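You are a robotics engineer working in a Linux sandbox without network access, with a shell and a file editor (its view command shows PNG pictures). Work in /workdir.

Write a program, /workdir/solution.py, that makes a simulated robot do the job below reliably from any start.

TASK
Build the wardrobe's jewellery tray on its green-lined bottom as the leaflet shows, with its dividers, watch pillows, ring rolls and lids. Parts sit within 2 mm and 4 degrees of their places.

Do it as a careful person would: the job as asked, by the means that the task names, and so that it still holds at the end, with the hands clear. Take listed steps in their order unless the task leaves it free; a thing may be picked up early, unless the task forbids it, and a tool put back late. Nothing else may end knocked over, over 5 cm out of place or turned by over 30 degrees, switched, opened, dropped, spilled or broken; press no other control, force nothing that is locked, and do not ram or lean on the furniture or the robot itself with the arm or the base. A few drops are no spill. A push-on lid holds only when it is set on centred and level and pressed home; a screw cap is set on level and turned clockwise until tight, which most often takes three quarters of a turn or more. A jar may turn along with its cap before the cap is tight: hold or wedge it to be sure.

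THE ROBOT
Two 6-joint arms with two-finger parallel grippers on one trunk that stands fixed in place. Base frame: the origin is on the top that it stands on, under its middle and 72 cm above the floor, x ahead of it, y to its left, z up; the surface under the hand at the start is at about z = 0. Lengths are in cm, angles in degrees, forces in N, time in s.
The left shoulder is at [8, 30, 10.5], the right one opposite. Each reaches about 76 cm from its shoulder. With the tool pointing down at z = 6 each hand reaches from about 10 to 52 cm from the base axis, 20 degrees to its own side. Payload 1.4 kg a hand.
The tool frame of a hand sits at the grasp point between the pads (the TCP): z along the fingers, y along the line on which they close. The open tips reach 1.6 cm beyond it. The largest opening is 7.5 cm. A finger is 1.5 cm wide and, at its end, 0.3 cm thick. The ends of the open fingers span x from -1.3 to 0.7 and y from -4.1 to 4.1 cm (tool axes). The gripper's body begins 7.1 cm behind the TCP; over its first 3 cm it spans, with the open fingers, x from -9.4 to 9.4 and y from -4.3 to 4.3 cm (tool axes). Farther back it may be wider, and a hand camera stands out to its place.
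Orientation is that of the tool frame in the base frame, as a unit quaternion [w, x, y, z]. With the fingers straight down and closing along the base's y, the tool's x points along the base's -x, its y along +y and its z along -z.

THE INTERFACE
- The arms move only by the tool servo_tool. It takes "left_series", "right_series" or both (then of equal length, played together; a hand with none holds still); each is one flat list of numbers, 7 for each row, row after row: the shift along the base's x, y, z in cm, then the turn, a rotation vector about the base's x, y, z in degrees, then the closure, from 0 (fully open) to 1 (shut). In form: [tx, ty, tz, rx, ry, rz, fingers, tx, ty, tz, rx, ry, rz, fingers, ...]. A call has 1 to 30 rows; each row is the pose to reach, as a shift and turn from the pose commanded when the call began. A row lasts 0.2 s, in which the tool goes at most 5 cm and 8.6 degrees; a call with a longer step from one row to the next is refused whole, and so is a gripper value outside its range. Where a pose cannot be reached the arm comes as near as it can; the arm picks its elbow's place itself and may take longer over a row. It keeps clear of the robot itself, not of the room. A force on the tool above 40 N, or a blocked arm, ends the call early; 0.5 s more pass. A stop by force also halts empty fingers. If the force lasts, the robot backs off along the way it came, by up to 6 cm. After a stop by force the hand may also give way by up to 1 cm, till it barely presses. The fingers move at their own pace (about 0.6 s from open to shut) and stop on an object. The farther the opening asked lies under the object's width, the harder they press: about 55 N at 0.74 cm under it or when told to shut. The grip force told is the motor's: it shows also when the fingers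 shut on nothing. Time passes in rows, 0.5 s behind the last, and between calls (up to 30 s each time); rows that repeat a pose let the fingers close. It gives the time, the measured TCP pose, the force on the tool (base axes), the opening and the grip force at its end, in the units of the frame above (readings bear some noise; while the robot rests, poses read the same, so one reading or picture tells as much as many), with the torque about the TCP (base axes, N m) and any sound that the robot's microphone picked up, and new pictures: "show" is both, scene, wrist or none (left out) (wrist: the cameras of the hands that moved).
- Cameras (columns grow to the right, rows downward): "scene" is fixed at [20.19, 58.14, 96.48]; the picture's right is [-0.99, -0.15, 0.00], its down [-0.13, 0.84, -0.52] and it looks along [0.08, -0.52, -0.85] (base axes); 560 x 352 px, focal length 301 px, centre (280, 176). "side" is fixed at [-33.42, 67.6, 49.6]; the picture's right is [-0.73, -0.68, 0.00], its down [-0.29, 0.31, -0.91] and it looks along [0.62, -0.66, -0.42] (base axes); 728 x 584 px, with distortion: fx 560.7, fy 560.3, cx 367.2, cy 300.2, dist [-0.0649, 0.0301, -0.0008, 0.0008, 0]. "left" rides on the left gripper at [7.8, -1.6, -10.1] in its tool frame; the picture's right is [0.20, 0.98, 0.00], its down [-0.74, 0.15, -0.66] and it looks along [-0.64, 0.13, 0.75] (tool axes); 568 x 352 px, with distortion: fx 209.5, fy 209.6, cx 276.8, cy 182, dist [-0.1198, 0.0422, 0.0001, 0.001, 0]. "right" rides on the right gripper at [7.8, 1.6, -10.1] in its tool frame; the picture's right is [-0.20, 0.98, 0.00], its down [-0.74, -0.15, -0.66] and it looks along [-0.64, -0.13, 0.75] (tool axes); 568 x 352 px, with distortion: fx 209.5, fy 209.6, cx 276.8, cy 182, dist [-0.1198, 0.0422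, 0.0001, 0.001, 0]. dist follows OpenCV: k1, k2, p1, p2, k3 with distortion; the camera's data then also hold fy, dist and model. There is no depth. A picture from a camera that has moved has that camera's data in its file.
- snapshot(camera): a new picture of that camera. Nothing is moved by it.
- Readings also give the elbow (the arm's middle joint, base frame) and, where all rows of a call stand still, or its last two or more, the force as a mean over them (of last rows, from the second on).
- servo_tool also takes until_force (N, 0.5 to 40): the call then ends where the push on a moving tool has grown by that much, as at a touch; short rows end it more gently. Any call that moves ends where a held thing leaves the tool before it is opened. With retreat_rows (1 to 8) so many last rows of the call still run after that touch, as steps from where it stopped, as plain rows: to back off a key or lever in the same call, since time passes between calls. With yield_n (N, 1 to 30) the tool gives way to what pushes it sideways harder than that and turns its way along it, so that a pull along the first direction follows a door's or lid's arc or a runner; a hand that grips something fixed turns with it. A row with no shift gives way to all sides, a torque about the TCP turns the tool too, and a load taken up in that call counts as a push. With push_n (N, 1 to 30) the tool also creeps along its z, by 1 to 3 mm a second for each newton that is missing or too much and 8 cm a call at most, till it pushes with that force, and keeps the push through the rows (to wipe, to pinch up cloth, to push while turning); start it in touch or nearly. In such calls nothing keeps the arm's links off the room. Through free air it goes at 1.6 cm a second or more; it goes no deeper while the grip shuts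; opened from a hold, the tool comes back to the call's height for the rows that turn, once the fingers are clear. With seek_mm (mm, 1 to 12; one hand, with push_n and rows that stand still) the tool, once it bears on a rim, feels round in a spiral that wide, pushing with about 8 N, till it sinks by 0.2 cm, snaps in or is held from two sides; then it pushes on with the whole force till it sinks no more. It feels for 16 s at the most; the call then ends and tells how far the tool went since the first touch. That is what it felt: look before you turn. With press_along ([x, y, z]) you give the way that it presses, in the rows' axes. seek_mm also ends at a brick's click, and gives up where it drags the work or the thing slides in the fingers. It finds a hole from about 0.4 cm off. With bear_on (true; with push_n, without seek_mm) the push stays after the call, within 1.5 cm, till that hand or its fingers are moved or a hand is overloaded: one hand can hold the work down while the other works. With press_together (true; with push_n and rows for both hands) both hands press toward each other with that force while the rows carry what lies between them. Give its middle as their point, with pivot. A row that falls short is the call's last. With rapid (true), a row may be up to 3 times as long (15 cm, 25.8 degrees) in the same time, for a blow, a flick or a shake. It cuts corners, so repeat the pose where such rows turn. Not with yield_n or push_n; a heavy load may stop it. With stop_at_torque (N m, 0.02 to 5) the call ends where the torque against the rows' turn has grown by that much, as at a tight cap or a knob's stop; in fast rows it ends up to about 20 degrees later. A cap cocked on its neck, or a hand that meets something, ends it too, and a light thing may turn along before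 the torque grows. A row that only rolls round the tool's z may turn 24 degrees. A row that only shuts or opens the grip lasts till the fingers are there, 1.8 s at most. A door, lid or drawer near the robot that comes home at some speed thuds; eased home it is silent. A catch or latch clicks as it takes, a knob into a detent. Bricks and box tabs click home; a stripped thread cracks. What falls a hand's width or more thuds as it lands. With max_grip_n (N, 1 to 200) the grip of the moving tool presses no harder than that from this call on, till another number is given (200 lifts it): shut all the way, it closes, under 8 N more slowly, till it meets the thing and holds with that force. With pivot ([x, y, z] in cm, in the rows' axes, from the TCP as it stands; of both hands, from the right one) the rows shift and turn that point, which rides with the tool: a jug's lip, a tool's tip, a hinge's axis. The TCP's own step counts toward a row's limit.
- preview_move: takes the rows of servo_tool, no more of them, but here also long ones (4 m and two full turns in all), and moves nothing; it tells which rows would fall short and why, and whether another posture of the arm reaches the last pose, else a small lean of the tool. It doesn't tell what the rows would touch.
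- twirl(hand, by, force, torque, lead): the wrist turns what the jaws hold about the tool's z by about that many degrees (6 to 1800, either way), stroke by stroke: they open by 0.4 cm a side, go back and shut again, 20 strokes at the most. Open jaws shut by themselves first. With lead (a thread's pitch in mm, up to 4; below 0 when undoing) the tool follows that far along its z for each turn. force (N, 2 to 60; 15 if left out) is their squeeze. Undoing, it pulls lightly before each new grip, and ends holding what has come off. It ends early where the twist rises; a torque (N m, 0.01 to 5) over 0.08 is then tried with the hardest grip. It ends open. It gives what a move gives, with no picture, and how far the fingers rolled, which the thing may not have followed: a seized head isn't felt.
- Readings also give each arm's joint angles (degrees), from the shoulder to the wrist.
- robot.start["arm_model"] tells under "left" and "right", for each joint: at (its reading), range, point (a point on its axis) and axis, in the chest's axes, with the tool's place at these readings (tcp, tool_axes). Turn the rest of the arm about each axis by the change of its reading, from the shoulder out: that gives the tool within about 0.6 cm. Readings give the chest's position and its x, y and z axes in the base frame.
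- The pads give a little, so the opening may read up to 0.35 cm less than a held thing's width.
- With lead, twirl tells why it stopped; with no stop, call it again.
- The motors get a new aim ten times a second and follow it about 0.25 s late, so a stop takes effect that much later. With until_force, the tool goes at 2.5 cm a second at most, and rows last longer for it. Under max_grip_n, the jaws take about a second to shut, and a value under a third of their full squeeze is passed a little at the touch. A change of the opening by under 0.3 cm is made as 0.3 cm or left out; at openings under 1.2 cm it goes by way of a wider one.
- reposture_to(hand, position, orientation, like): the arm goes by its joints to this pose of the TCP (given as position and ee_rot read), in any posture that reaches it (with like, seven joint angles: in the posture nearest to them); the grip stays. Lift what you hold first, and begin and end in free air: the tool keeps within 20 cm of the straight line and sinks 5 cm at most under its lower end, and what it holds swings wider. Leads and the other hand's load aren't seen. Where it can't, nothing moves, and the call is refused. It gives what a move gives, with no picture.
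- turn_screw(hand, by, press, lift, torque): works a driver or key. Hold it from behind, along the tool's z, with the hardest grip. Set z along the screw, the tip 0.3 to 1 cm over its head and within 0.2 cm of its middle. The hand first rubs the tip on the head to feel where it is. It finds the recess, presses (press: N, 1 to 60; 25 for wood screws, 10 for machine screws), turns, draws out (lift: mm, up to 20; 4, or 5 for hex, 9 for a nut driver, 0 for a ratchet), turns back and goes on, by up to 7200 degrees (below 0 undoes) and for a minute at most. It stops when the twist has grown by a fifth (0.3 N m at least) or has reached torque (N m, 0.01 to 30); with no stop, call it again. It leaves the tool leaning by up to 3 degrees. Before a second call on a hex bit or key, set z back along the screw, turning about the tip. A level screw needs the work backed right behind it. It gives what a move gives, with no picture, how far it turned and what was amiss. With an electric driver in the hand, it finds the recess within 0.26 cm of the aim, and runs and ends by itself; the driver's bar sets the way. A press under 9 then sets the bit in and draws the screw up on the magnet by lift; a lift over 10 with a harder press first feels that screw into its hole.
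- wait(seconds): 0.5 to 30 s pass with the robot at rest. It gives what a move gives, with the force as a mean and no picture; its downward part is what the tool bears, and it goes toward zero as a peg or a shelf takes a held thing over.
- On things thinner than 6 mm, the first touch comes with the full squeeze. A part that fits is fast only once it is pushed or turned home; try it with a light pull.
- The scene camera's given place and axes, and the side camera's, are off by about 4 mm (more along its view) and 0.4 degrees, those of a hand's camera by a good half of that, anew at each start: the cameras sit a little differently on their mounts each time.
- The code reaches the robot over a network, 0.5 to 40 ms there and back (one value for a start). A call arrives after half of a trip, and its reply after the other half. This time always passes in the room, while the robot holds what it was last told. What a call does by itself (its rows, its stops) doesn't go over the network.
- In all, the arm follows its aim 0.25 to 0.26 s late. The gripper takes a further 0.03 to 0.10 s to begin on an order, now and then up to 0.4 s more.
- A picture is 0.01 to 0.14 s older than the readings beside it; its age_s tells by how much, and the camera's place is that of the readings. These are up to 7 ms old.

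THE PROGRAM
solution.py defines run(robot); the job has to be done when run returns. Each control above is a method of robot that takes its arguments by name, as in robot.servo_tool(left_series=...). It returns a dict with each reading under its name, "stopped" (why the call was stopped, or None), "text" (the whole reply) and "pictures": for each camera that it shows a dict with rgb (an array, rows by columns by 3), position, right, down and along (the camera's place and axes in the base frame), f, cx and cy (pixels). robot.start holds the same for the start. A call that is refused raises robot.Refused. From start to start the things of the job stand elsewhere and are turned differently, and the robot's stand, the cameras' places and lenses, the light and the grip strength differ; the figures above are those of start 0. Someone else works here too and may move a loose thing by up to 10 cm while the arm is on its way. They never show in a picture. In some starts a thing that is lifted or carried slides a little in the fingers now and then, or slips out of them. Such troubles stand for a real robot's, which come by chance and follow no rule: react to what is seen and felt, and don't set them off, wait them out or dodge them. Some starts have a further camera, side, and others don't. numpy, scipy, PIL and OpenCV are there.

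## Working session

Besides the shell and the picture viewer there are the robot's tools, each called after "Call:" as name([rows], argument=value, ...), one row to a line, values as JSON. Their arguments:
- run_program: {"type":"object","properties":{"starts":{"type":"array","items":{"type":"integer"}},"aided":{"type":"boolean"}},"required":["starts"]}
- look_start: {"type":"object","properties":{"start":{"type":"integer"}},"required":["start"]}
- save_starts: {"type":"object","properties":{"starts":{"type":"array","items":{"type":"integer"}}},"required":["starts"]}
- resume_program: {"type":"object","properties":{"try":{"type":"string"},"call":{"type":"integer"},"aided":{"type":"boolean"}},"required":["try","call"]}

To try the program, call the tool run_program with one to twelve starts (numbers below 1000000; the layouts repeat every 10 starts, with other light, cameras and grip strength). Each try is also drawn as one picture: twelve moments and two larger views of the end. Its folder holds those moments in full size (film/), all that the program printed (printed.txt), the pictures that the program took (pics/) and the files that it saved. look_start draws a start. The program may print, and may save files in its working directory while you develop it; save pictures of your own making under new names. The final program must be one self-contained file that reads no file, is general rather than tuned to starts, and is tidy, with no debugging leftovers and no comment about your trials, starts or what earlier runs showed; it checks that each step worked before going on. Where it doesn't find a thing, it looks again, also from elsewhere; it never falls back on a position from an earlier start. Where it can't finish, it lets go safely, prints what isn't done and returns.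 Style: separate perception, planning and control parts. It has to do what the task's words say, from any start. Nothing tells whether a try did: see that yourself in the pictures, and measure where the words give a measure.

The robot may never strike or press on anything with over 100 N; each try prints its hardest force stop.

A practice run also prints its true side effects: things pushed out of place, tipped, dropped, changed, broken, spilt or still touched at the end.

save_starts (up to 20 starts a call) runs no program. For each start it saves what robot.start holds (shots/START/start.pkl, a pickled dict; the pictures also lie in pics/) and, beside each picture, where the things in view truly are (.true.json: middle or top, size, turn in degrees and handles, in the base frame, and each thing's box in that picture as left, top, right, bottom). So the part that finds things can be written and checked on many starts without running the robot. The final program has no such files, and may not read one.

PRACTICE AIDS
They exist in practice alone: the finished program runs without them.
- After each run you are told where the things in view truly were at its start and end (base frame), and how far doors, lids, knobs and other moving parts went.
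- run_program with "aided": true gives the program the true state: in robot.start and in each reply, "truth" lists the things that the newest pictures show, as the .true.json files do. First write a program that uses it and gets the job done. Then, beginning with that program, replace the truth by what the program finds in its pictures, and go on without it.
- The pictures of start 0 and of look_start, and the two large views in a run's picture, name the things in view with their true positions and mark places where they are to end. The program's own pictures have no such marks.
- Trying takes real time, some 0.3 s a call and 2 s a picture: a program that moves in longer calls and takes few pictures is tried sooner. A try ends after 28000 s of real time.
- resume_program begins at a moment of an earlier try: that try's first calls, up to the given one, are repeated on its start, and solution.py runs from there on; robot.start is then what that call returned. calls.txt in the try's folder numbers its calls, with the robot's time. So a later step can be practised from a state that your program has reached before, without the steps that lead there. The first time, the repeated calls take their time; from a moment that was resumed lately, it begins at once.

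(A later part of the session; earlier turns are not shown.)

```bash
cd /workdir && cat src/50_planner.py src/55_route.py
```

```text
# ======================================================================================
# Planning: clear postures and paths
# ======================================================================================

LIMIT_MARGIN = 2.5      # degrees kept from the joint limits
STRAY = np.array([12, 10, 12, 12, 6, 35])       # how far the joints stray on a detour
CRUISING_HEIGHT = 8     # above all things that may have come to lie on the table unseen


def parked(side):
    """Postures in which an arm is turned away from the other, the best first."""
    return RAISED + np.outer((60, 75, 45, 90), np.eye(6)[0]) * (-1 if side == 'left' else 1)


def along_way(stops):
    """Postures, at most two degrees apart, along a way through some stops."""
    return np.vstack([np.linspace(a, b, 2 + int(np.abs(b - a).max() / 2))[1:]
                      for a, b in zip(stops, stops[1:])])


class Planner:
    """Finds postures and paths that are clear, on the tracker's picture of the room."""

    def __init__(self, tracker):
        self.tracker, self.rng = tracker, np.random.default_rng(0)

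    def distance(self, points, skip=()):
        """How far points are from the nearest thing that no hand holds."""
        least = np.full(points.shape[:-1], 99.)
        low, high = points.reshape(-1, 3).min(0), points.reshape(-1, 3).max(0)
        for body in self.tracker.resting:
            if body not in skip:
                middle = body.middle
                if norm(middle - middle.clip(low, high)) < norm(body.shape.size) / 2 + 9:
                    least = np.minimum(least, body.shape.distance(apply(inv(body.pose), points)))
        return least

    def balls(self, side, q, opening, load=None):
        """Centres and radii of all that moves with an arm; load is the points of a held part."""
        hand = self.tracker.hands[side]
        points = finger_points(opening) if load is None else \
            np.vstack([finger_points(opening), load])
        return np.concatenate([hand.balls_at(q), apply_each(hand.pose_at(q), points)], -2), \
            np.r_[BALL_RADII, np.zeros(len(points))]

    def load_of(self, side):
        body = self.tracker.held_by(side)
        return apply(body.value, body.shape.skin) if body else None

    def partner_of(self, side):
        """The balls of the other arm, as it stands."""
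        other = self.tracker.hands[other_side(side)]
        return np.c_[self.balls(other.side, other.joints, other.opening, self.load_of(other.side))]

    def gaps(self, side, q, opening, load=None, skip=(), partner=None):
        """For each posture: how far the arm is from things, how far its fingers and load are,
        how high all that is over the table, and how far it is from where the robot would stop
        it for meeting itself. Unless its balls are given, the other arm is taken as parked."""
        centres, radii = self.balls(side, q, opening, load)
        stand, hand, arm = np.searchsorted(LINK_BALLS[:, 0], (2, 6, 7))
        room = self.distance(centres[:, stand:], skip) - radii[stand:]
        own = norm(centres[:, hand:, None] - centres[:, None, :stand], axis=3) - radii[:stand] - 1
        foot = FOOT.distance(centres[:, hand:] - self.tracker.hands[side].chain.base)
        if partner is None:
            partner = np.c_[self.balls(other_side(side), parked(other_side(side))[0], FULL_OPENING)]
        fixed = np.vstack([MAST_BALLS, partner])
        others = (cdist(centres.reshape(-1, 3), fixed[:, :3]) - fixed[:, 3] - .5).min(1)
        others = others.reshape(len(q), -1)
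        others[:, hand:] = np.min([others[:, hand:], own.min(2), foot], 0)
        return np.c_[room[:, :arm - stand].min(1), room[:, arm - stand:].min(1),
                     (centres[..., Z] - radii)[:, stand:].min(1), (others - radii).min(1)]

    def present_gaps(self, side, q):
        return self.gaps(side, q, self.tracker.hands[side].opening, self.load_of(side), (),
                         self.partner_of(side))

    def reach(self, side, poses):
        """The joint readings for tool poses, and their margins from the limits."""
        hand = self.tracker.hands[side]
        q = hand.readings_for(np.asarray(poses))
        return q, hand.chain.margin(q)

    def first_reached(self, side, poses):
        """The first of some tool poses that an arm reaches, or else the last."""
        return poses[np.r_[self.reach(side, poses)[1][:-1] > LIMIT_MARGIN, True].argmax()]

    def highest(self, side, T, heights):
        """The tool pose raised by the first of these heights that the arm reaches."""
        return self.first_reached(side, [shift(z=height) @ T for height in (*heights, 0)])

    def ranked(self, side, poses, costs, least=LIMIT_MARGIN + .5):
        """Of candidates with some tool poses each: (cost, index, postures) of those that the arm
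        reaches, the most comfortable first."""
        if not len(poses):
            return []
        q, margin = self.reach(side, poses)
        margin = margin.min(1)
        costs = costs + 8 / np.maximum(margin, 1) + np.abs(q[:, 0, 4] - 90) / 60 \
            + np.maximum(0, np.abs(q[:, 0, 0]) - 90) / 8
        return [(costs[i], i, q[i]) for i in np.argsort(costs) if margin[i] > least]

    def detours(self, start, goal):
        """The straight way, and random ways round and above it, the shortest first."""
        ways = [np.array([start, goal])]
        for wildness in np.linspace(.1, 1, 260):
            shares = np.sort(self.rng.uniform(-.1, 1.1, self.rng.integers(1, 4)).clip(0, 1))
            stops = start + np.outer(shares, goal - start)
            stops += self.rng.uniform(0, 1) * (RAISED - stops) * (0, 1, 1, 1, 1, 0)
            stops += wildness * self.rng.normal(size=stops.shape) * STRAY
            ways.append(np.vstack([start, stops, goal]))
        return sorted(ways, key=lambda way: norm(np.diff(way.T).T * (1, 1, 1, .6, .6, .4),
                                                 axis=1).sum())

    def varied(self, way):
        """A way with some of its stops moved at random, and with more stops if it had few."""
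        while len(way) < 6:
            longest = np.abs(np.diff(way, axis=0)).max(1).argmax()
            way = np.insert(way, longest + 1, way[longest:longest + 2].mean(0), 0)
        moved = np.r_[0, self.rng.random(len(way) - 2) < .5, 0]
        return way + np.outer(moved, self.rng.random() * self.rng.normal(size=6) * STRAY)

    def path(self, side, goal):
        """Postures from the present one to the goal: the shortest clear way of many tried. If
        none is clear, the best of them is varied until it is."""
        hand = self.tracker.hands[side]
        ways = self.detours(hand.joints, goal)
        ends = ways[0][[0, -1]]
        at_ends = self.present_gaps(side, ends)

        def lack(q):
            """By what share postures miss the gaps wanted, which grow away from the ends."""
            away = np.abs(q[:, None] - ends).max(2, keepdims=True)
            wanted = np.minimum((3, 3, CRUISING_HEIGHT, 2.5), (at_ends + away / 12).min(1) - .2)
            missing = ((wanted - self.present_gaps(side, q)) / np.maximum(wanted, .5)).max(1)
            return .8 * missing.max() + .2 * missing.clip(0).mean()

        best, kept, least = [], ways[0], np.inf
        for trial in range(1500):
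            way = ways[trial] if trial < len(ways) else self.varied(kept)
            if (hand.chain.margin(way[1:-1]) > LIMIT_MARGIN).all():
                q = along_way(way)
                if lack(q[::4]) + len(q) / 400 < least and (cost := lack(q) + len(q) / 400) < least:
                    best, kept, least = q, way, cost
            if least - len(best) / 400 < .04 + (trial > len(ways)) * trial / 2500:
                return best
        raise Trouble(f'there is no clear way for the {side} arm')

    def rest(self, side):
        """A posture in which an arm is out of the other's way."""
        q = parked(side)
        return q[np.argmax(np.minimum(self.gaps(side, q, FULL_OPENING).min(1), 4))]

    def viewpoint(self, side, target, radius, lowest, unlike=()):
        """A posture, with the fingers above a height, from which a hand's camera sees the
        surroundings of a point closely and steeply, and not from where it has before."""
        hand, lens = self.tracker.hands[side], self.tracker.lenses[side]
        azimuth = np.degrees(np.arctan2(*(target - hand.chain.base)[1::-1])).clip(-100, 100)
        q = self.rng.uniform((-45 - azimuth, -45, 40, 55, 30, -112),
                             (45 - azimuth, 50, 135, 84, 150, 112), (5000, 6))
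        tools = hand.pose_at(q)
        fine = (tools[:, Z, 3] > lowest) & (hand.chain.margin(q) > LIMIT_MARGIN) \
            & (np.abs(q[:, 0]) < 95)
        q, cameras = q[fine], tools[fine] @ self.tracker.cameras[side].value
        points = target + radius * grid(*[np.linspace(-1, 1, 4)] * 2, (0,))
        rays = cameras[:, None, :3, 3] - points
        merit = (lens.shows(apply_each(inv(cameras), points)) * rays[..., Z] ** 2
                 / norm(rays, axis=2) ** 3).mean(1)
        for place in unlike:
            merit *= np.minimum(1, norm(cameras[:, :3, 3] - place, axis=1) / 20)
        q = q[np.argsort(-merit / (1 + np.abs(q - hand.joints).sum(1) / 2000))[:60]]
        return q[np.argmax(np.minimum(self.present_gaps(side, q).min(1), 4))]


# ======================================================================================
# Planning: how a part gets to its place
# ======================================================================================

# A way to hold a part: the tool's pose in the part's frame, the part's width there, the
# opening on the way in, how far back the tips clear the part, its use and how unwelcome it is.
Grasp = namedtuple('Grasp', 'pose width opening depth use cost')
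FIT, STAND, PASS = 'fit', 'stand', 'pass'       # the most that can be done with a part so held

# What to do next with a held part: FIT it in a seat, STAND it at a pose on the table, or PASS
# it at a pose in the air to the other hand, which takes it with a grasp.
Step = namedtuple('Step', 'action pose grasp', defaults=[None])

# Where a board is held to be fitted, and how unwelcome that is. The hand's camera should see the
# end that goes in first.
MAKESHIFT = 9       # a cost that is only accepted when there is no other way
FITTING_OFFSETS = {LONG_WALL: ((6.4, 0), (8.5, .8), (4.5, 2 * MAKESHIFT), (2.5, 2 * MAKESHIFT + 1)),
                   SHORT_WALL: ((1.6, 0), (4, .8)), LONG_DIVIDER: ((6.2, 0), (8.5, .8)),
                   SHORT_DIVIDER: ((1.3, 0), (0, .8), (5.6, 1.6))}
RELEASE = {ROLL: 2.2, PILLOW: 1.9}      # how far above its place a cushion is let go
EASY_REACH = 28     # the distance from its base at which an arm has most ways to take a part


def face_grasps(kind, face, width, bite, use, offsets, yaws=(0, 180), leans=(0,)):
    """Grasps whose tips reach so far past a face, which is a pose with its z outward. The
    offsets along the face come with their costs."""
    grasps, hand = [], LINK_BALLS[LINK_BALLS[:, 0] == 6]
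    opening = min(width + (2 if kind in CUSHIONS else 2.4), FULL_OPENING)
    tilts = (0, -10, 10, -20, 20, -30, 30, -40) + (40, -50) * (use != FIT)
    for yaw, (offset, cost), lean, tilt in itertools.product(yaws, offsets, leans, tilts):
        T = face @ turn(Z, yaw) @ shift(offset, 0, -bite) @ turn(X, lean) \
            @ shift(z=FINGERTIP * (bite > 1)) @ turn(Y, tilt) @ shift(z=FINGERTIP * (bite <= 1)) \
            @ turn(X, 180)
        if (SHAPES[kind].distance(apply(T, hand[:, 1:4])) > hand[:, 4] + .4).all():
            grasps.append(Grasp(T, width, opening, bite + .9, use,
                                cost + abs(tilt) / 12 + abs(lean) / 3 + .3 * (yaw % 90 > 0)))
    return grasps


@cache
def top_grasps(kind, use):
    """Grasps from above, to fit a part or to stand it elsewhere."""
    length, width, height = SHAPES[kind].size
    top, leans = shift(z=height), (0,) if use == FIT else (0, -8, 8, -16, 16, -25, 25)
    if kind == LID:
        return face_grasps(kind, top, 1.2, 1.4, use, [(0, 0)], range(0, 360, 30), leans)
    if kind in CUSHIONS:
        offsets = [(0, 0)] + [(-2, 3), (2, 3)] * (use != FIT)
        return face_grasps(kind, top, width, 1.7 if kind == ROLL else 1.95, use, offsets,
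                           leans=leans)
    offsets = FITTING_OFFSETS[kind] if use == FIT else \
        [(x, abs(x) / 6) for x in (0, 1.5, -1.5, 6.2, -6.2, 10.5, -10.5) if abs(x) < length / 2 - 2]
    return face_grasps(kind, top, width, 2.05, use, offsets, leans=leans)


@cache
def tumbled_grasps(kind):
    """Grasps on a part that lies on its side or on its top."""
    length, width, height = SHAPES[kind].size
    offsets = [(x, abs(abs(x) - 4.5) / 6)
               for x in (0, 2, -2, 4.5, -4.5, 8, -8) if abs(x) < length / 2 - 1]
    grasps = face_grasps(kind, turn(X, 180), width, .95 if kind == LID else 2, PASS, offsets)
    for angle in (90, -90) * (kind != LID):
        side = shift(z=height / 2) @ turn(X, angle) @ shift(z=width / 2)
        grasps += face_grasps(kind, side, height, min(width - .12, 1.9), PASS, offsets)
    return grasps


def squared(grasp):
    """A grasp as it is once the pads have turned a thin part square to themselves."""
    if grasp.width > 2:
        return grasp
    closing = grasp.pose[:3, Y]
    axis = np.eye(3)[np.abs(closing).argmax()] * np.sign(closing[np.abs(closing).argmax()])
    return grasp._replace(
        pose=nudge(grasp.pose, np.r_[0, 0, 0, np.degrees(np.cross(closing, axis))]))


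def in_slot(body):
    return body.kind in BOARDS and body.pose[Z, Z] > .95 and body.pose[Z, 3] > .5


def visits(T, grasp):
    """The tool's poses in taking a part from poses T: on it, drawn back, and lifting it."""
    tool = T @ grasp.pose
    return np.stack([tool, tool @ shift(z=-grasp.depth), shift(z=2.2) @ tool], -3)


class Route:
    """Plans how parts of one kind get to some places in the tray."""

    def __init__(self, planner, bare_table, kind, places, least=LIMIT_MARGIN + .5):
        self.planner, self.tracker, self.bare_table = planner, planner.tracker, bare_table
        self.kind, self.shape, self.least = kind, SHAPES[kind], least
        self.seats = seats(kind, places)

    def fittings(self, side, grasps):
        """Yields (grasp, seat) for the grasps with which an arm can fill a place, each costed for
        that too, the best first."""
        heights, done = (RELEASE.get(self.kind, 0), ENTRY[self.kind], ENTRY[self.kind] + 1.3), set()
        parts = np.array([[self.tracker.tray.pose @ shift(z=h) @ seat for h in heights]
                          for seat in self.seats])
        dips = turn(Y, (0, 0, -5 * (self.kind in BOARDS)))
        tools = np.concatenate([parts @ grasp.pose @ dips for grasp in grasps])
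        costs = np.repeat([grasp.cost for grasp in grasps], len(parts))
        for cost, i, q in self.planner.ranked(side, tools, costs, self.least):
            grasp, seat = divmod(i, len(parts))
            if grasp not in done and (self.planner.gaps(side, q, grasps[grasp].width + .8)
                                      > (.8, -.4 if self.kind in CUSHIONS else .1, 0, 1)).all():
                done.add(grasp)
                yield grasps[grasp]._replace(cost=cost), self.seats[seat]

    def is_open(self):
        """Whether an arm reaches one of the places."""
        return any(next(self.fittings(side, top_grasps(self.kind, FIT)), None) for side in SIDES)

    @cached_property
    def fitting(self):
        """For each arm the grasps that are worth using to fit a part."""
        found = {side: [grasp for grasp, _ in self.fittings(side, top_grasps(self.kind, FIT))]
                 for side in SIDES}
        best = min((grasp.cost for side in SIDES for grasp in found[side]), default=0)
        return {side: [g for g in found[side] if g.cost < best + MAKESHIFT] for side in SIDES}

    def picks(self, side, body, T, grasps, room=.3, elbow_room=1):
        """Yields the grasps, with their costs, by which an arm can take a part from pose T."""
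        grasps = [grasp for grasp in grasps if (T @ grasp.pose)[Z, Z] < -.5]
        tools = np.array([visits(T, grasp) for grasp in grasps])
        for cost, i, q in self.planner.ranked(side, tools,
                                              np.array([grasp.cost for grasp in grasps])):
            opening, *closing = np.linspace(grasps[i].opening, grasps[i].width, 4, endpoint=False)
            swept = np.vstack([finger_points(narrower) for narrower in closing])
            gaps = self.planner.gaps(side, q, opening, swept, (body,)).min(0)
            if (gaps > (.8, room, -.6, elbow_room)).all():
                yield grasps[i]._replace(cost=cost + 2 * max(0, 1 - gaps[3]))

    def any_grasps(self, _, body):
        grasps = top_grasps(self.kind, STAND) + tumbled_grasps(self.kind)
        return [g for g in grasps if not in_slot(body) or abs(g.pose[Z, Y]) < .1 or g.use == PASS]

    def options(self, bodies, grasps_of, whim, count, *rooms):
        """Some (side, part, grasp) to take a part by, the best first. A whim varies the order."""
        found = [(grasp.cost + whim * self.planner.rng.random(), side, body, grasp)
                 for body in bodies for side in SIDES for grasp in itertools.islice(
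                     self.picks(side, body, body.pose, grasps_of(side, body), *rooms), count)]
        return [option[1:] for option in sorted(found, key=lambda option: option[0])]

    def choices(self, bodies, whim):
        """Yields the (side, part, grasp) from which there is a way to a place."""
        for demands in ((5, .3, 1), (8, -.1, 1), (20, -.1, -3)):
            yield from self.options(bodies, lambda side, _: self.fitting[side], whim, *demands)
            for side, body, grasp in self.options(bodies, self.any_grasps, whim, *demands):
                if self.next_step(side, body, squared(grasp)):
                    yield side, body, grasp

    def makeshifts(self, bodies, whim):
        """Yields the (side, part, grasp) by which a part can at least be laid elsewhere."""
        for rooms in ((.3, 1), (-.1, -3)):
            yield from self.options(bodies, self.any_grasps, whim, 5, *rooms)

    def next_step(self, side, body, grasp, passes=2):
        """What brings a part that is held with a grasp nearer to its place, or None."""
        if grasp.use == FIT:
            for _, seat in self.fittings(side, [grasp]):
                return Step(FIT, seat)
        if grasp.use != PASS and (spot := self.spot(side, body, grasp)) is not None:
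            return Step(STAND, spot)
        taker = other_side(side)
        for grasps in (self.fitting[taker], top_grasps(self.kind, STAND)) if passes else ():
            for offer, taken in itertools.islice(self.hand_overs(side, body, grasp, grasps), 3):
                if self.next_step(taker, body, taken, passes - 1):
                    return Step(PASS, offer, taken)
        return None

    def free_spots(self, body, rest=np.eye(4)):
        """A resting pose slid and turned to where the table is bare and nothing else is near, and
        how unwelcome each spot is."""
        x, y, yaw = np.random.default_rng(0).uniform((4, -60, -180), (58, 60, 180), (6000, 3)).T
        spots = turn(Z, yaw) @ rest
        spots[:, :2, 3] += np.c_[x, y]
        outline = apply_each(spots, self.shape.skin[apply(rest, self.shape.skin)[:, Z] < .01])
        on_table = cell_values(self.bare_table, outline).all(1)
        room = self.planner.distance(outline[on_table] + (0, 0, .4), (body,)).min(1)
        spots, room = spots[on_table][room > 1.5], room[room > 1.5]
        return spots, 6 / np.minimum(room, 6) + np.maximum(0, 15 - spots[:, X, 3]) / 4

    def reached_spots(self, side, body, grasp, spots, costs):
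        """Yields the spots where an arm can set a held part down, the best first."""
        for _, i, q in self.planner.ranked(side, visits(spots, grasp), costs)[:40]:
            gaps = self.planner.gaps(side, q, grasp.opening, skip=(body,))
            if (gaps > (1.2, .8, -.6, 1.5)).all():
                yield spots[i]

    def spot(self, side, body, grasp):
        """Where an arm can stand a part so that it can be taken again to be fitted, or None."""
        spots, costs = self.free_spots(body)
        taking = np.full(len(spots), np.inf)
        for taker in SIDES:
            for other in self.fitting[taker][:24]:
                margin = self.planner.reach(taker, shift(z=3) @ spots @ other.pose)[1]
                cost = np.where(margin > 6, other.cost + 12 / margin.clip(1), np.inf)
                taking = np.minimum(taking, cost)
        usable = np.isfinite(taking)
        for spot in self.reached_spots(side, body, grasp, spots[usable], (costs + taking)[usable]):
            if any(next(self.picks(taker, body, spot, self.fitting[taker], .8), None)
                   for taker in SIDES):
                return spot
        return None

    def any_spot(self, side, body, grasp, former):
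        """Where an arm can set a part down well within its reach, or None. A part that is not
        held from above is laid as in its former pose."""
        ways = [rest @ way for rest in rests(self.kind) for way in ways_round(self.shape)]
        rest = max(ways, key=lambda T: T[Z, :3] @ former[Z, :3]) if grasp.use == PASS else ways[0]
        spots, costs = self.free_spots(body, rest)
        away = norm((spots[:, :3, 3] - self.tracker.hands[side].chain.base)[:, :2], axis=1)
        costs += np.abs(away - EASY_REACH) / 5 + self.planner.rng.random(len(spots))
        return next(self.reached_spots(side, body, grasp, spots, costs), None)

    def hand_overs(self, side, body, grasp, grasps):
        """Yields (pose, grasp) for where an arm can offer a part, and how the other can take it."""
        taker, planner = other_side(side), self.planner
        grasps = [g for g in grasps if abs(g.pose[Z, Y]) < .1 and (
            self.kind == LID
            or abs(g.pose[X, 3] - grasp.pose[X, 3]) > min(5.5, self.shape.size[X] / 4))]
        offers = np.array([flat(x, y, z, yaw) @ turn(X, roll) @ turn(Y, pitch)
                           for x, y, z, yaw, roll, pitch in np.random.default_rng(0).uniform(
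                               (18, -14, 11, -180, -100, -20), (40, 14, 24, 180, 100, 20),
                               (3000, 6))])

        def both_ends(T):
            return np.stack([T, T @ shift(z=-5)], -3)

        given = planner.ranked(side, both_ends(offers @ grasp.pose), 0, 8)[:150] if grasps else []
        options = [(cost + more, i, q, k, q2) for cost, i, q in given
                   for more, k, q2 in planner.ranked(
                       taker, both_ends(offers[i] @ np.array([g.pose for g in grasps])),
                       np.array([g.cost for g in grasps]), 8)[:8]]
        done = set()
        for _, i, q, k, q2 in sorted(options, key=lambda option: option[0])[:400]:
            giver = np.vstack([np.c_[planner.balls(side, posture, grasp.opening)] for posture in q])
            arm = apply(inv(offers[i]), self.tracker.hands[taker].balls_at(q2[0]))
            if k not in done and (self.shape.distance(arm) - BALL_RADII).min() > .4 \
                    and planner.gaps(taker, q2, grasps[k].opening, None, (body,),
                                     giver).min() > 1.5 \
                    and planner.gaps(side, q, grasp.opening,
                                     apply(inv(grasp.pose), self.shape.skin), (body,)).min() > 3:
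                done.add(k)
                yield offers[i], grasps[k]


RUN_UP = 1.2     # how far behind a part the fingers are set to shove it


def shoves(body, way):
    """The ways to set the shut fingers behind a part, told as grasps."""
    skin, across = apply(body.pose, body.shape.skin), np.degrees(np.arctan2(way[Y], way[X])) + 90
    x, y, _ = body.middle - (((body.middle - skin) @ way).max() + RUN_UP) * way
    tips = inv(body.pose) @ flat(x, y, max(0, skin[:, Z].min()) + .25, across)
    return [grasp._replace(opening=0)
            for grasp in face_grasps(body.kind, tips, 0, 0, STAND, [(0, 0)], leans=(0, -15, 15))]


def plan_shove(route, table, bodies):
    """The (side, part, grasp, step) by which shut fingers can shove a part that leaves no room to
    take it, if possible to where there is room; or None."""
    planner, options = route.planner, []
    for body, length, angle in itertools.product(bodies, (3, 5.5, 8), range(0, 360, 90)):
        way = turn(Z, heading(body.pose) + angle)[:3, X]
        passed = np.array([pose(x * way) @ body.pose for x in np.linspace(0, length, 5)])
        swept = apply_each(passed, body.shape.skin)
        room = planner.distance(swept, (body,)).min(1)
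        if room.min() > min(0, room[0]) - .3 and cell_values(table, swept).all():
            free = any(next(route.picks(side, body, passed[-1], route.any_grasps(side, body), .8),
                            None) for side in SIDES)
            away = min(norm(passed[-1, :2, 3] - hand.chain.base[:2])
                       for hand in planner.tracker.hands.values())
            cost = length + abs(away - EASY_REACH) / 3 + 20 * (not free) + planner.rng.random()
            options.append((cost, body, way, length + RUN_UP))
    for _, body, way, length in sorted(options, key=lambda option: option[0]):
        for side in SIDES:
            for grasp in route.picks(side, body, body.pose, shoves(body, way)):
                if all(next(route.picks(side, body, pose(x * way) @ body.pose, [grasp], -.1), None)
                       for x in np.linspace(1, length, 7)):
                    return side, body, grasp, length * way
    return None


# How to pull the tray by a step: an arm takes a fitted wall with a grasp, once some loose parts
# are out of the way.
Pull = namedtuple('Pull', 'side wall grasp step in_way')


def plan_pull(planner, table, jobs, movable):
    """The shortest pull that brings the places of some (kind, place) well within reach and has
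    only movable parts in its way, or None."""
    tracker, tray = planner.tracker, planner.tracker.tray
    home, parts = tray.value, list(filter(tray.includes, tracker.bodies))
    for step in sorted(grid(np.arange(-16, 9, 1.5), np.arange(-15, 16, 1.5), (0,)), key=norm)[1:]:
        swept = apply(home, tray.shape.skin) + np.linspace(.2, 1, 5)[:, None, None] * step
        if planner.distance(swept, parts + movable).min() < .8 \
                or not cell_values(table, swept).all():
            continue
        tray.value = pose(step) @ home
        blocked = next((i for i, (kind, place) in enumerate(jobs)
                        if not Route(planner, None, kind, [place], 9).is_open()), None)
        tray.value = home
        if blocked is not None:
            jobs = [jobs[blocked]] + jobs[:blocked] + jobs[blocked + 1:]
            continue
        in_way = [b for b in movable if b.shape.distance(apply(inv(b.pose), swept)).min() < .8]
        options = []
        for wall, side in itertools.product(parts, SIDES):
            grasps = top_grasps(wall.kind, STAND) if wall.kind in (LONG_WALL, SHORT_WALL) else []
            grasps = [g._replace(cost=g.cost + norm(np.cross((wall.pose @ g.pose - home)[:3, 3],
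                                                             step)[Z]) / norm(step))
                      for g in grasps if abs(g.pose[Z, Y]) < .1
                      and planner.reach(side, pose(1.2 * step) @ wall.pose @ g.pose)[1] > 5]
            picks = Route(planner, None, wall.kind, []).picks(side, wall, wall.pose, grasps)
            options += [Pull(side, wall, grasp, step, in_way)
                        for grasp in itertools.islice(picks, 1)]
        if options:
            return min(options, key=lambda pull: pull.grasp.cost)
    return None
```

```bash
cd /workdir && cat src/40_finder.py; cat dev/run_full.py; cat dev/sum.sh dev/lg.sh
```

```text
# ======================================================================================
# Perception: finding things anywhere on the table
# ======================================================================================

CELL = .5
CELLS = np.dstack(np.mgrid[-20:90:CELL, -95:95:CELL])

# How dark the leaflet's print is, from 0 to 9, in rows from its top.
LEAFLET_PRINT = '''
    43333233223210000000  31112211112100110001  35875136531544215542  32464134521345112441
    22222212322121200000  24665256642565300000  22343223422334100000  11137653111127666300
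    11278977111127887400  22223452212126666311'''.split()


def cell_values(chart, points):
    index = np.rint((points[..., :2] - CELLS[0, 0]) / CELL).astype(int)
    return chart[tuple(np.moveaxis(np.clip(index, 0, np.array(chart.shape) - 1), -1, 0))]


def blend(views, images, z=0, normal=(0, 0, 1)):
    """Sums an image of each view over the cells at a height; close views along a normal count
    most."""
    points, total = np.dstack([CELLS, np.full(CELLS.shape[:2], z)]), 0
    for view, image in zip(views, images):
        rays = view.pose[:3, 3] - points
        weight = view.shows(points) * view.focal[0] * (rays @ normal) / (rays ** 2).sum(2)
        total = total + np.maximum(weight, 0)[..., None] * sample(image, view.project(points)[0])
    return total


def find_table(views):
    """The cells within the table's outline, and those where its cool, bare top shows."""
    images = [np.dstack([view.materials[..., TABLE] * (view.warmth < .06),
                         1 - view.materials[..., UNKNOWN]]) for view in views]
    cool, seen = cv2.split(blend(views, images))
    bare = ndimage.binary_opening(cool > .6 * seen + .1, iterations=3)
    bare = ndimage.binary_propagation(bare & (np.abs(CELLS - (25, 0)) < (30, 45)).all(2), mask=bare)
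    spans = []
    for counts in (bare.sum(1), (bare & (CELLS[..., X] < 50)).sum(0)):
        wide = counts > .4 * counts.max()
        spans.append((wide.cumsum() > 2) & (wide[::-1].cumsum()[::-1] > 2))
    return np.outer(*spans), bare & np.outer(*spans)


def find_leaflet(views, table):
    """The pose, facing the robot, in which the leaflet's print best matches the views, or None."""
    ink = np.array([list(row) for row in LEAFLET_PRINT], float)
    ink = (ink - ink.mean()) / ink.std() / ink.size
    width, depth, height = SHAPES[LEAFLET].size
    images = [np.dstack([np.minimum(view.light, 1), np.ones_like(view.light)]) for view in views]
    cells, yaws = CELLS[::2, ::2][table[::2, ::2]], np.arange(-135, -44, 3)
    sums = np.zeros((3, len(yaws), len(cells)))
    for row, z in zip(ink, height * (1 - (np.arange(len(ink)) + .5) / len(ink))):
        light, seen = cv2.split(cv2.GaussianBlur(blend(views, images, z, (-.77, 0, .64)),
                                                 (0, 0), 1.5))
        chart = (light + .15) / (seen + .2)
        spots = grid(width * ((np.arange(len(row)) + .5) / len(row) - .5),
                     [.837 * z - depth / 2], [0])
        for index, yaw in enumerate(yaws):
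            values = cell_values(chart, cells[:, None] + apply(turn(Z, yaw), spots)[:, :2])
            sums[:, index] += (values @ row, values.sum(1) / ink.size,
                               (values ** 2).sum(1) / ink.size)
    score = -sums[0] / np.sqrt(sums[2] - sums[1] ** 2 + .003)
    index, cell = np.unravel_index(score.argmax(), score.shape)
    return flat(*cells[cell], 0, yaws[index]) if score.max() > .5 else None


@cache
def probes(shape, count):
    """Rows of point, normal times area, and material, spread evenly over a thing's faces."""
    faces, rows = shape.size.prod() / shape.size, []
    for axis, sign in itertools.product(range(3), (-1, 1)):
        number = int(count / 2 * (.85 * faces[axis] / faces.sum() + .05))
        shares = np.full((number, 3), .5)
        shares[:, np.arange(3) != axis] = \
            np.c_[np.arange(number) / number + .5 / number, np.arange(number) * .618034 + .3] % 1
        normal = sign * np.eye(3)[axis]
        eye = shape.middle + 3e3 * normal
        rays = shape.low + shares * shape.size - eye
        depth, thing, material, _ = cast(eye, rays, alone(shape, np.eye(4)))
        rows.append(np.c_[eye + depth[:, None] * rays,
                          np.tile(faces[axis] / number * normal, (number, 1)),
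                          material][thing == 0])
    return np.random.default_rng(0).permutation(np.vstack(rows))


class Witness:
    """What one view shows that the known things do not account for; the view's pose may be off
    by some slack, in pixels."""
    STRIDE = 2

    def __init__(self, view, table, bodies, slack):
        self.view, self.eye, uv = view, view.pose[:3, 3], view.pixels(self.STRIDE)
        self.width, self.rays = uv.shape[1], view.rays(uv).astype(np.float32)
        odds = sample(view.materials, uv)
        seen = odds @ LOOKS
        seen[..., CREAM] += (1 - odds.sum(2)) * (sample(view.warmth[..., None], uv)[..., 0] > .12)
        nearby = ndimage.maximum_filter(seen, (1 + slack, 1 + slack, 1))
        self.seen, self.nearby = (np.float16(a).reshape(len(self.rays), -1) for a in (seen, nearby))
        self.depth = self.eye[Z] / np.maximum(-self.rays[:, Z], .01)
        on_table = cell_values(table, self.eye + self.depth[:, None] * self.rays)
        self.expected = np.where(on_table, TABLE, UNKNOWN)
        self.depth[~view.clear[tuple(uv.reshape(-1, 2).astype(int).T[::-1])]] = 0
        self.include(bodies)

    def include(self, bodies):
        """Takes further things as known. Then reckons for each pixel what speaks for each material
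        being there, what speaks against it, and whether the pixel can tell."""
        for body in bodies:
            depth, _, material, _ = cast(self.eye, self.rays, alone(body.shape, body.pose))
            front = (material >= 0) & (depth < self.depth)
            self.depth[front], self.expected[front] = depth[front], material[front]
        explained = np.take_along_axis(self.seen, self.expected[:, None], 1)
        pro = (.7 * self.seen + .3 * self.nearby) * (1 - .7 * explained)
        contra = (1 - self.nearby) * (.3 + 2.7 * explained)
        tells = (self.expected[:, None] != np.arange(UNKNOWN + 1)) \
            & (self.expected[:, None] != UNKNOWN)
        self.gains = np.stack([pro * tells, contra * tells, tells], -1).astype(np.float16)

    def gain(self, points, materials):
        """The gains at points, less where the view is coarse and none where they are hidden."""
        uv, depth = self.view.project(points)
        u, v = np.moveaxis(
            (np.clip(uv, 0, self.view.size - 2) / self.STRIDE + .25).astype(int), -1, 0)
        pixel = v * self.width + u
        shows = self.view.inside(uv, 2) & (depth > 2) & (depth < self.depth[pixel] + .5)
        sharpness = np.minimum(1, self.view.focal[0] / np.maximum(depth, 2) / 6)
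        return self.gains[pixel, materials] * (shows * sharpness)[..., None]


SEATED, AT_REST, TUMBLED = range(3)     # how a thing may lie


class Search:
    """Seeks the pose in which one more thing of a kind explains the most of some views."""

    def __init__(self, kind, shape, how, witnesses, rng):
        self.kind, self.shape, self.how, self.witnesses, self.rng = kind, shape, how, witnesses, rng
        self.probes = probes(shape, 600 if how == SEATED else 200).astype(np.float32)
        if how == SEATED:       # in a holder or the tray, parts hide all but each other's tops
            self.probes = self.probes[(self.probes[:, Z] > shape.high[Z] - 1)
                                      | (self.probes[:, 5] > 0)]

    def gains(self, poses, which=slice(None)):
        """For each pose the areas in all views that speak for it, against it, and that can tell."""
        rows, total = self.probes[which], np.zeros((len(poses), 3))
        points = apply_each(poses.astype(np.float32), rows[:, :3])
        middles = apply_each(poses, self.shape.middle[None])[:, 0]
        for witness in self.witnesses:
            uv, depth = witness.view.project(middles)
            near = np.flatnonzero(witness.view.inside(uv, -60) & (depth > 2))
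            rays = witness.eye - middles[near]
            rays = (rays[:, None] @ poses[near, :3, :3])[:, 0] / norm(rays, axis=1)[:, None]
            area = np.maximum(rays @ rows[:, 3:6].T, 0) * np.where(rows[:, 6] == BRASS, 6, 1)
            total[near] += (area[:, None]
                            @ witness.gain(points[near], rows[:, 6].astype(int)))[:, 0]
        return total

    def scatter(self, rest, table, count=3000):
        """Poses like a given one, slid and turned to where the thing's colour is unexplained."""
        core = self.shape.solids[{BOTTOM: 1, LID: -1}.get(self.kind, 0)]
        cells = CELLS[::2, ::2][table[::2, ::2]]
        points = np.c_[cells, np.full(len(cells), apply(rest, core.cloud)[:, Z].mean())]
        pro, contra, _ = sum(witness.gain(points, core.material) for witness in self.witnesses).T
        anchors = cells[pro > .5 * contra + .2]
        if not len(anchors):
            return []
        poses = np.tile(rest, (count, 1, 1))
        poses[:, X, 3] += core.high[X] * self.rng.uniform(-.6, .6, count)
        poses = turn(Z, self.rng.uniform(0, 360, count)) @ poses
        poses[:, :2, 3] += self.rng.choice(anchors, count)
        return poses

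    def climb(self, poses, spread):
        """Improves the best poses by ever smaller random steps, keeping ever fewer of them."""
        poses = poses[np.argsort(self.gains(poses, slice(40)) @ (-1, .15, 0))[:64]]
        for scale, kept in zip(np.geomspace(1, .08, 10), (48, 32, 16, 12, 8, 6, 4, 3, 2, 1)):
            steps = scale * np.array(spread) * self.rng.normal(size=(len(poses), 9 + 60 // kept, 6))
            steps[:, 0] = 0
            tried = (poses @ pose(self.shape.middle))[:, None].repeat(steps.shape[1], 1)
            turns = Rotation.from_rotvec(steps[..., 3:].reshape(-1, 3), degrees=True).as_matrix()
            tried[..., :3, :3] = turns.reshape(len(poses), -1, 3, 3) @ tried[..., :3, :3]
            tried[..., :3, 3] += steps[..., :3]
            tried = tried @ pose(-self.shape.middle)
            gain = self.gains(tried.reshape(-1, 4, 4), slice(90 if kept > 10 else None))
            gain = gain.reshape(len(poses), -1, 3) @ (1, -min(1, .25 / scale), 0)
            poses = tried[np.arange(len(poses)), gain.argmax(1)][np.argsort(-gain.max(1))[:kept]]
        return poses[0]

    def match(self, T):
        pro, contra, most = self.gains(T[None])[0]
        if self.kind == LID \
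                and self.gains(T[None], self.probes[:, 6] == BRASS)[0] @ (1, 0, -.25) < 0:
            pro = 0
        return Match(pro - contra, most, T)


# A pose, the area that it explains in all views, and the most that it could.
Match = namedtuple('Match', 'gain most pose')


def rests(kind):
    """The poses in which a thing may rest over the origin."""
    size = SHAPES[kind].size
    on_side = shift(z=size[Y] / 2) @ turn(X, 90) @ shift(z=-size[Z] / 2)
    if kind in BOARDS + CUSHIONS:
        return [np.eye(4), on_side]
    return [shift(z=.2 * (kind == BOTTOM))]


def other_rests(body):
    """The poses in which a loose cushion might rest instead, with much the same outline."""
    return [flat(*body.middle[:2], 0, heading(body.pose)) @ rest for rest in rests(body.kind)
            if body.kind in CUSHIONS and not body.parent
            and is_upright(rest) != is_upright(body.pose)]


def ways_round(shape):
    """The four half turns, or none, that leave a thing's outline as it is."""
    about = pose(shape.middle)
    return [np.eye(4)] + [about @ turn(axis, 180) @ inv(about) for axis in (Z, X, Y)]


def like_before(body, T):
    """Of the poses that look like T, the one that is upright and heads as the body did."""
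    ways = ways_round(body.shape)[:4 if body.kind in BOARDS + CUSHIONS else 2]
    return max((T @ way for way in ways), key=lambda W: 9 * W[Z, Z] + W[:3, X] @ body.value[:3, X])


def mark_evidence(body, T, view, others):
    """How much a view speaks for a board's grooves, notches and holes being where they are in
    pose T: they should look different from the wood beside them."""
    points, normals = apply(T, MARKS[body.kind][:, :3]), MARKS[body.kind][:, 3:] @ T[:3, :3].T
    inward = -np.sign(MARKS[body.kind][:, :1]) * T[:3, X]
    rays = view.pose[:3, 3] - points
    lines = points[:, None] + np.array([-.2, 0, .2, 1.3, 1.7])[:, None] * inward[:, None]
    uv, depth = view.project(lines)
    scene = Scene([(b.shape, b.pose) for b in others] + view.robot.things, view.robot.balls)
    free = cast(view.pose[:3, 3], -rays, scene)[0] > .98
    facing = np.clip((rays * normals).sum(1) / norm(rays, axis=1) - .2, 0, .5)
    weight = free * view.inside(uv).all(1) * (depth.min(1) > 2) * facing \
        * np.clip(norm(uv[:, 3] - uv[:, 1], axis=1) / 1.3 - 2, 0, 8)
    colours = sample(view.rgb, uv) + 8
    beside = colours[:, 3:].mean(1, keepdims=True)
    contrast = (norm(colours[:, :3] - beside, axis=2) / norm(beside, axis=2)).max(1)
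    return weight @ (np.minimum(contrast, .45) - .2)


class Finder:
    """Keeps the tracker's list of things complete and true."""

    LANDMARKS = (BOTTOM, *CUSHIONS, *HOLDERS)

    def __init__(self, tracker):
        self.tracker, self.rng = tracker, np.random.default_rng(0)
        self.table = self.bare_table = None

    def within(self, reach):
        """The table's cells that are no farther than this from an arm's base."""
        return self.table & np.any([norm(CELLS - hand.chain.base[:2], axis=2) < reach
                                    for hand in self.tracker.hands.values()], 0)

    def reserve(self, shape, T):
        """No longer offers the table round a shape in a pose for setting things down."""
        cells = np.dstack([CELLS, np.full(CELLS.shape[:2], T[Z, 3])])
        self.bare_table = self.bare_table & (shape.distance(apply(inv(T), cells)) > 3)

    def witnesses(self, views, rough=False):
        return [Witness(view, self.within(72), self.tracker.resting,
                        14 if rough and view.camera in SIDES else 2) for view in views]

    def overlaps(self, shape, T, how):
        """Whether a shape in a pose would stand in the way of a known thing."""
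        core = apply(T, shape.middle + .7 * (shape.skin - shape.middle))
        sole = core * (1, 1, 0) + (0, 0, max(0, apply(T, shape.skin)[:, Z].min()) + .3)
        points = np.vstack([core, sole]) if how == AT_REST else core
        return core[:, Z].min() < -.4 or any(
            how != SEATED and body.shape.distance(apply(inv(body.pose), points)).min() < -.25
            or body.kind in PLACES and shape.distance(apply(inv(T), body.middle)) < .3
            for body in self.tracker.bodies)

    def starts(self, search):
        """Groups of poses from which to seek a thing, and how far to stray from them."""
        kind, length = search.kind, search.shape.size[X]
        if search.how == SEATED:
            poses = [holder.pose @ shift(0, y, SLOT_FLOOR) for y in SLOTS
                     for holder in self.tracker.all(HELD_IN.get(kind))]
            poses += [tray.pose @ place
                      for tray in self.tracker.all(BOTTOM) for place in PLACES[kind]]
            free = [T for T in poses if not self.overlaps(search.shape, T, SEATED)]
            return [np.array(free)], (.3, .3, 0, 0, 0, 1)
        slide, swing = 1 + length / 20, 3 + 100 / length
        if search.how == AT_REST:
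            return [search.scatter(rest, self.within(62)) for rest in rests(kind)], \
                (slide, slide, 0, 0, 0, swing)
        tumbled = rests(kind) + [shift(z=2) @ turn(X, 160)] * (kind == LID)
        return [search.scatter(shift(z=z) @ rest, self.within(62)) for rest in tumbled
                for z in (1, 3, 5)], (slide, slide, 1, 2 * swing, 2 * swing, swing)

    def locate(self, search):
        """The best match from each group of starts."""
        groups, spread = self.starts(search) if self.tracker.lost(search.kind) else ([], None)
        return [search.match(search.climb(poses, spread)) for poses in groups if len(poses)]

    def merit(self, search, match):
        """How much a match is to be preferred to others; nothing if it does not convince."""
        size = search.shape.size
        least = 2 if search.how == SEATED else .25 * size.prod() / size.min()
        if match.gain < max(least, .4 * match.most) \
                or self.overlaps(search.shape, match.pose, search.how):
            return 0
        return match.gain ** 2 / match.most * (1.1 if is_upright(match.pose) else 1) \
            * (.7 if search.how == TUMBLED else 1)

    def find(self, views, kinds, hows, rough=False):
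        """Looks for the lost things of some kinds. Takes the best match of all first, and seeks
        anew wherever that has explained what another match was drawn to."""
        witnesses = self.witnesses(views, rough) if self.tracker.lost(*kinds) else []
        searches = [Search(kind, self.tracker.whole(kind), how, witnesses, self.rng)
                    for kind in kinds for how in hows]
        found = {search: self.locate(search) for search in searches}
        while options := [(merit, search, match) for search in searches for match in found[search]
                          if (merit := self.merit(search, match))]:
            _, best, match = max(options, key=lambda option: option[0])
            body, doubt = self.tracker.lost(best.kind)[0], 1 if rough else .4
            uneven = .2 if best.kind == BOTTOM else \
                {SEATED: .03, AT_REST: .1, TUMBLED: .6}[best.how]
            swing = 6 if best.kind in HOLDERS else doubt * (3 + 50 / body.shape.size[X])
            self.tracker.put(body, like_before(body, match.pose),
                             (doubt, doubt, uneven, 5 * uneven, 5 * uneven, swing))
            for witness in witnesses:
                witness.include(filter(body.includes, self.tracker.resting))
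            for search in searches:
                if search.kind == best.kind or search.how == SEATED and best.kind in BOARDS or any(
                        search.match(old.pose).gain < old.gain - .1 * old.most
                        for old in found[search]):
                    found[search] = self.locate(search)

    def turn_right(self, body, views):
        """Turns a board's model to the way round that its marks have shown so far; it takes more
        to believe it upside down. Tells whether that is another way than before."""
        ways, others = ways_round(body.shape), [b for b in self.tracker.resting if b is not body]
        body.evidence += [sum(mark_evidence(body, body.pose @ way, view, others) for view in views)
                          for way in ways]
        flip = 4 if is_upright(body.pose) else .1
        best = (body.evidence - (0, .1, flip, flip)).argmax()
        body.value, body.evidence = body.value @ ways[best], body.evidence[np.arange(4) ^ best]
        return best > 0

    def glance(self, views):
        """Finds the table and the leaflet on it."""
        self.table, self.bare_table = find_table(views)
        if (T := find_leaflet(views, self.table)) is not None:
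            self.tracker.put(next(b for b in self.tracker.stock if b.kind == LEAFLET), T,
                             np.zeros(6))

    def first_look(self, views):
        """Finds some landmarks roughly, only to set the cameras right by them."""
        self.glance(views)
        self.find(views, self.LANDMARKS, [AT_REST], rough=True)
        self.tracker.review(views)
        for body in self.tracker.bodies:
            self.tracker.lose(body)
        self.glance(views)

    def sift(self, views, least):
        """Fits everything to the views, and loses the things of whose edges less than a share
        shows. Tells whether there were any. A cushion's edges do not show in its cell."""
        tracker, support = self.tracker, self.tracker.review(views)
        for body in tracker.resting:
            seen = joint_support(support, body)
            share = .3 if body.kind in HOLDERS else least
            missing = max(seen.expected * (share - seen.share),
                          seen.expected_along * (share - .15 - seen.share_along))
            if missing > 4 and (body.kind not in CUSHIONS or tracker.seat_of(body) is None):
                tracker.lose(body)
        return len(tracker.bodies) < len(support)

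    def take_stock(self, views, hows):
        """Looks for all things that are lost, and again for those that then fit badly. At first,
        boards are sooner believed to stand in a slot or a seat."""
        unsure = self.tracker.lost(*BOARDS)
        for least, seated in ((.6, BOARDS), (.5, ()), (.4, ())):
            if self.tracker.lost(*self.LANDMARKS):
                self.find(views, (BOTTOM, *HOLDERS), [AT_REST])
                self.find(views, CUSHIONS, [SEATED, *hows])
                self.tracker.review(views)
            self.find(views, seated, [SEATED])
            self.find(views, (*BOARDS, LID), [SEATED, *hows])
            if not self.sift(views, least):
                break
        for body in unsure:
            if body.known:
                self.turn_right(body, views)
VERBOSE=True; MOST_TROUBLES=6; MOST_STEPS=70
def run(robot):
    DEV.robot=robot=Spy(robot)
    try:
        if RESUME: b=restore(RESUME); b.troubles=0
        else: b=Builder(robot)
        b.build(); b.clear_away()
        undone=[k for k,_ in b.jobs()]; print('undone',undone,'troubles',b.troubles); note('UNDONE',*undone)
    except Exception: note('CRASH',traceback.format_exc()[-1200:]); print('CRASH')
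    note('END %.0fs'%(time.time()-DEV.t0))
#!/bin/bash
# sum.sh batch : one summary per run
for d in /workdir/runs/$1*; do echo "== $(basename $d) $(grep -E 'UNDONE|END' $d/log.txt | tr '\n' ' ' | cut -c1-160)"; grep -E "TROUBLE|CRASH|CRAFT|ASIDE|PULL |PASS|RIM|AGAIN|REPLY" $d/log.txt | sed 's/^\[\([0-9]*\)|\([0-9]*\)|[0-9]*\] */\1|\2 /' | cut -c1-110 | head -${2:-14} | tr '\n' ';'; echo; grep PLACED $d/log.txt | tail -1 | grep -oE "[a-z]+ [0-9.]+ E\([^)]*\)" | tr '\n' ' '; done
#!/bin/bash
# lg.sh run from to : log lines between two call numbers, without lead lines
awk -F'[][|]' -v a=$2 -v b=$3 '$2>=a && $2<=b' /workdir/runs/$1*/log.txt | grep -vE "${4:-lead|CHECKPOINT}" | sed 's/^\[\([0-9]*\)|\([0-9]*\)|[0-9]*\] */\1|\2 /; s/ tilt / t/; s/ view left / L /; s/ view right / R /' | cut -c1-${5:-200}
```

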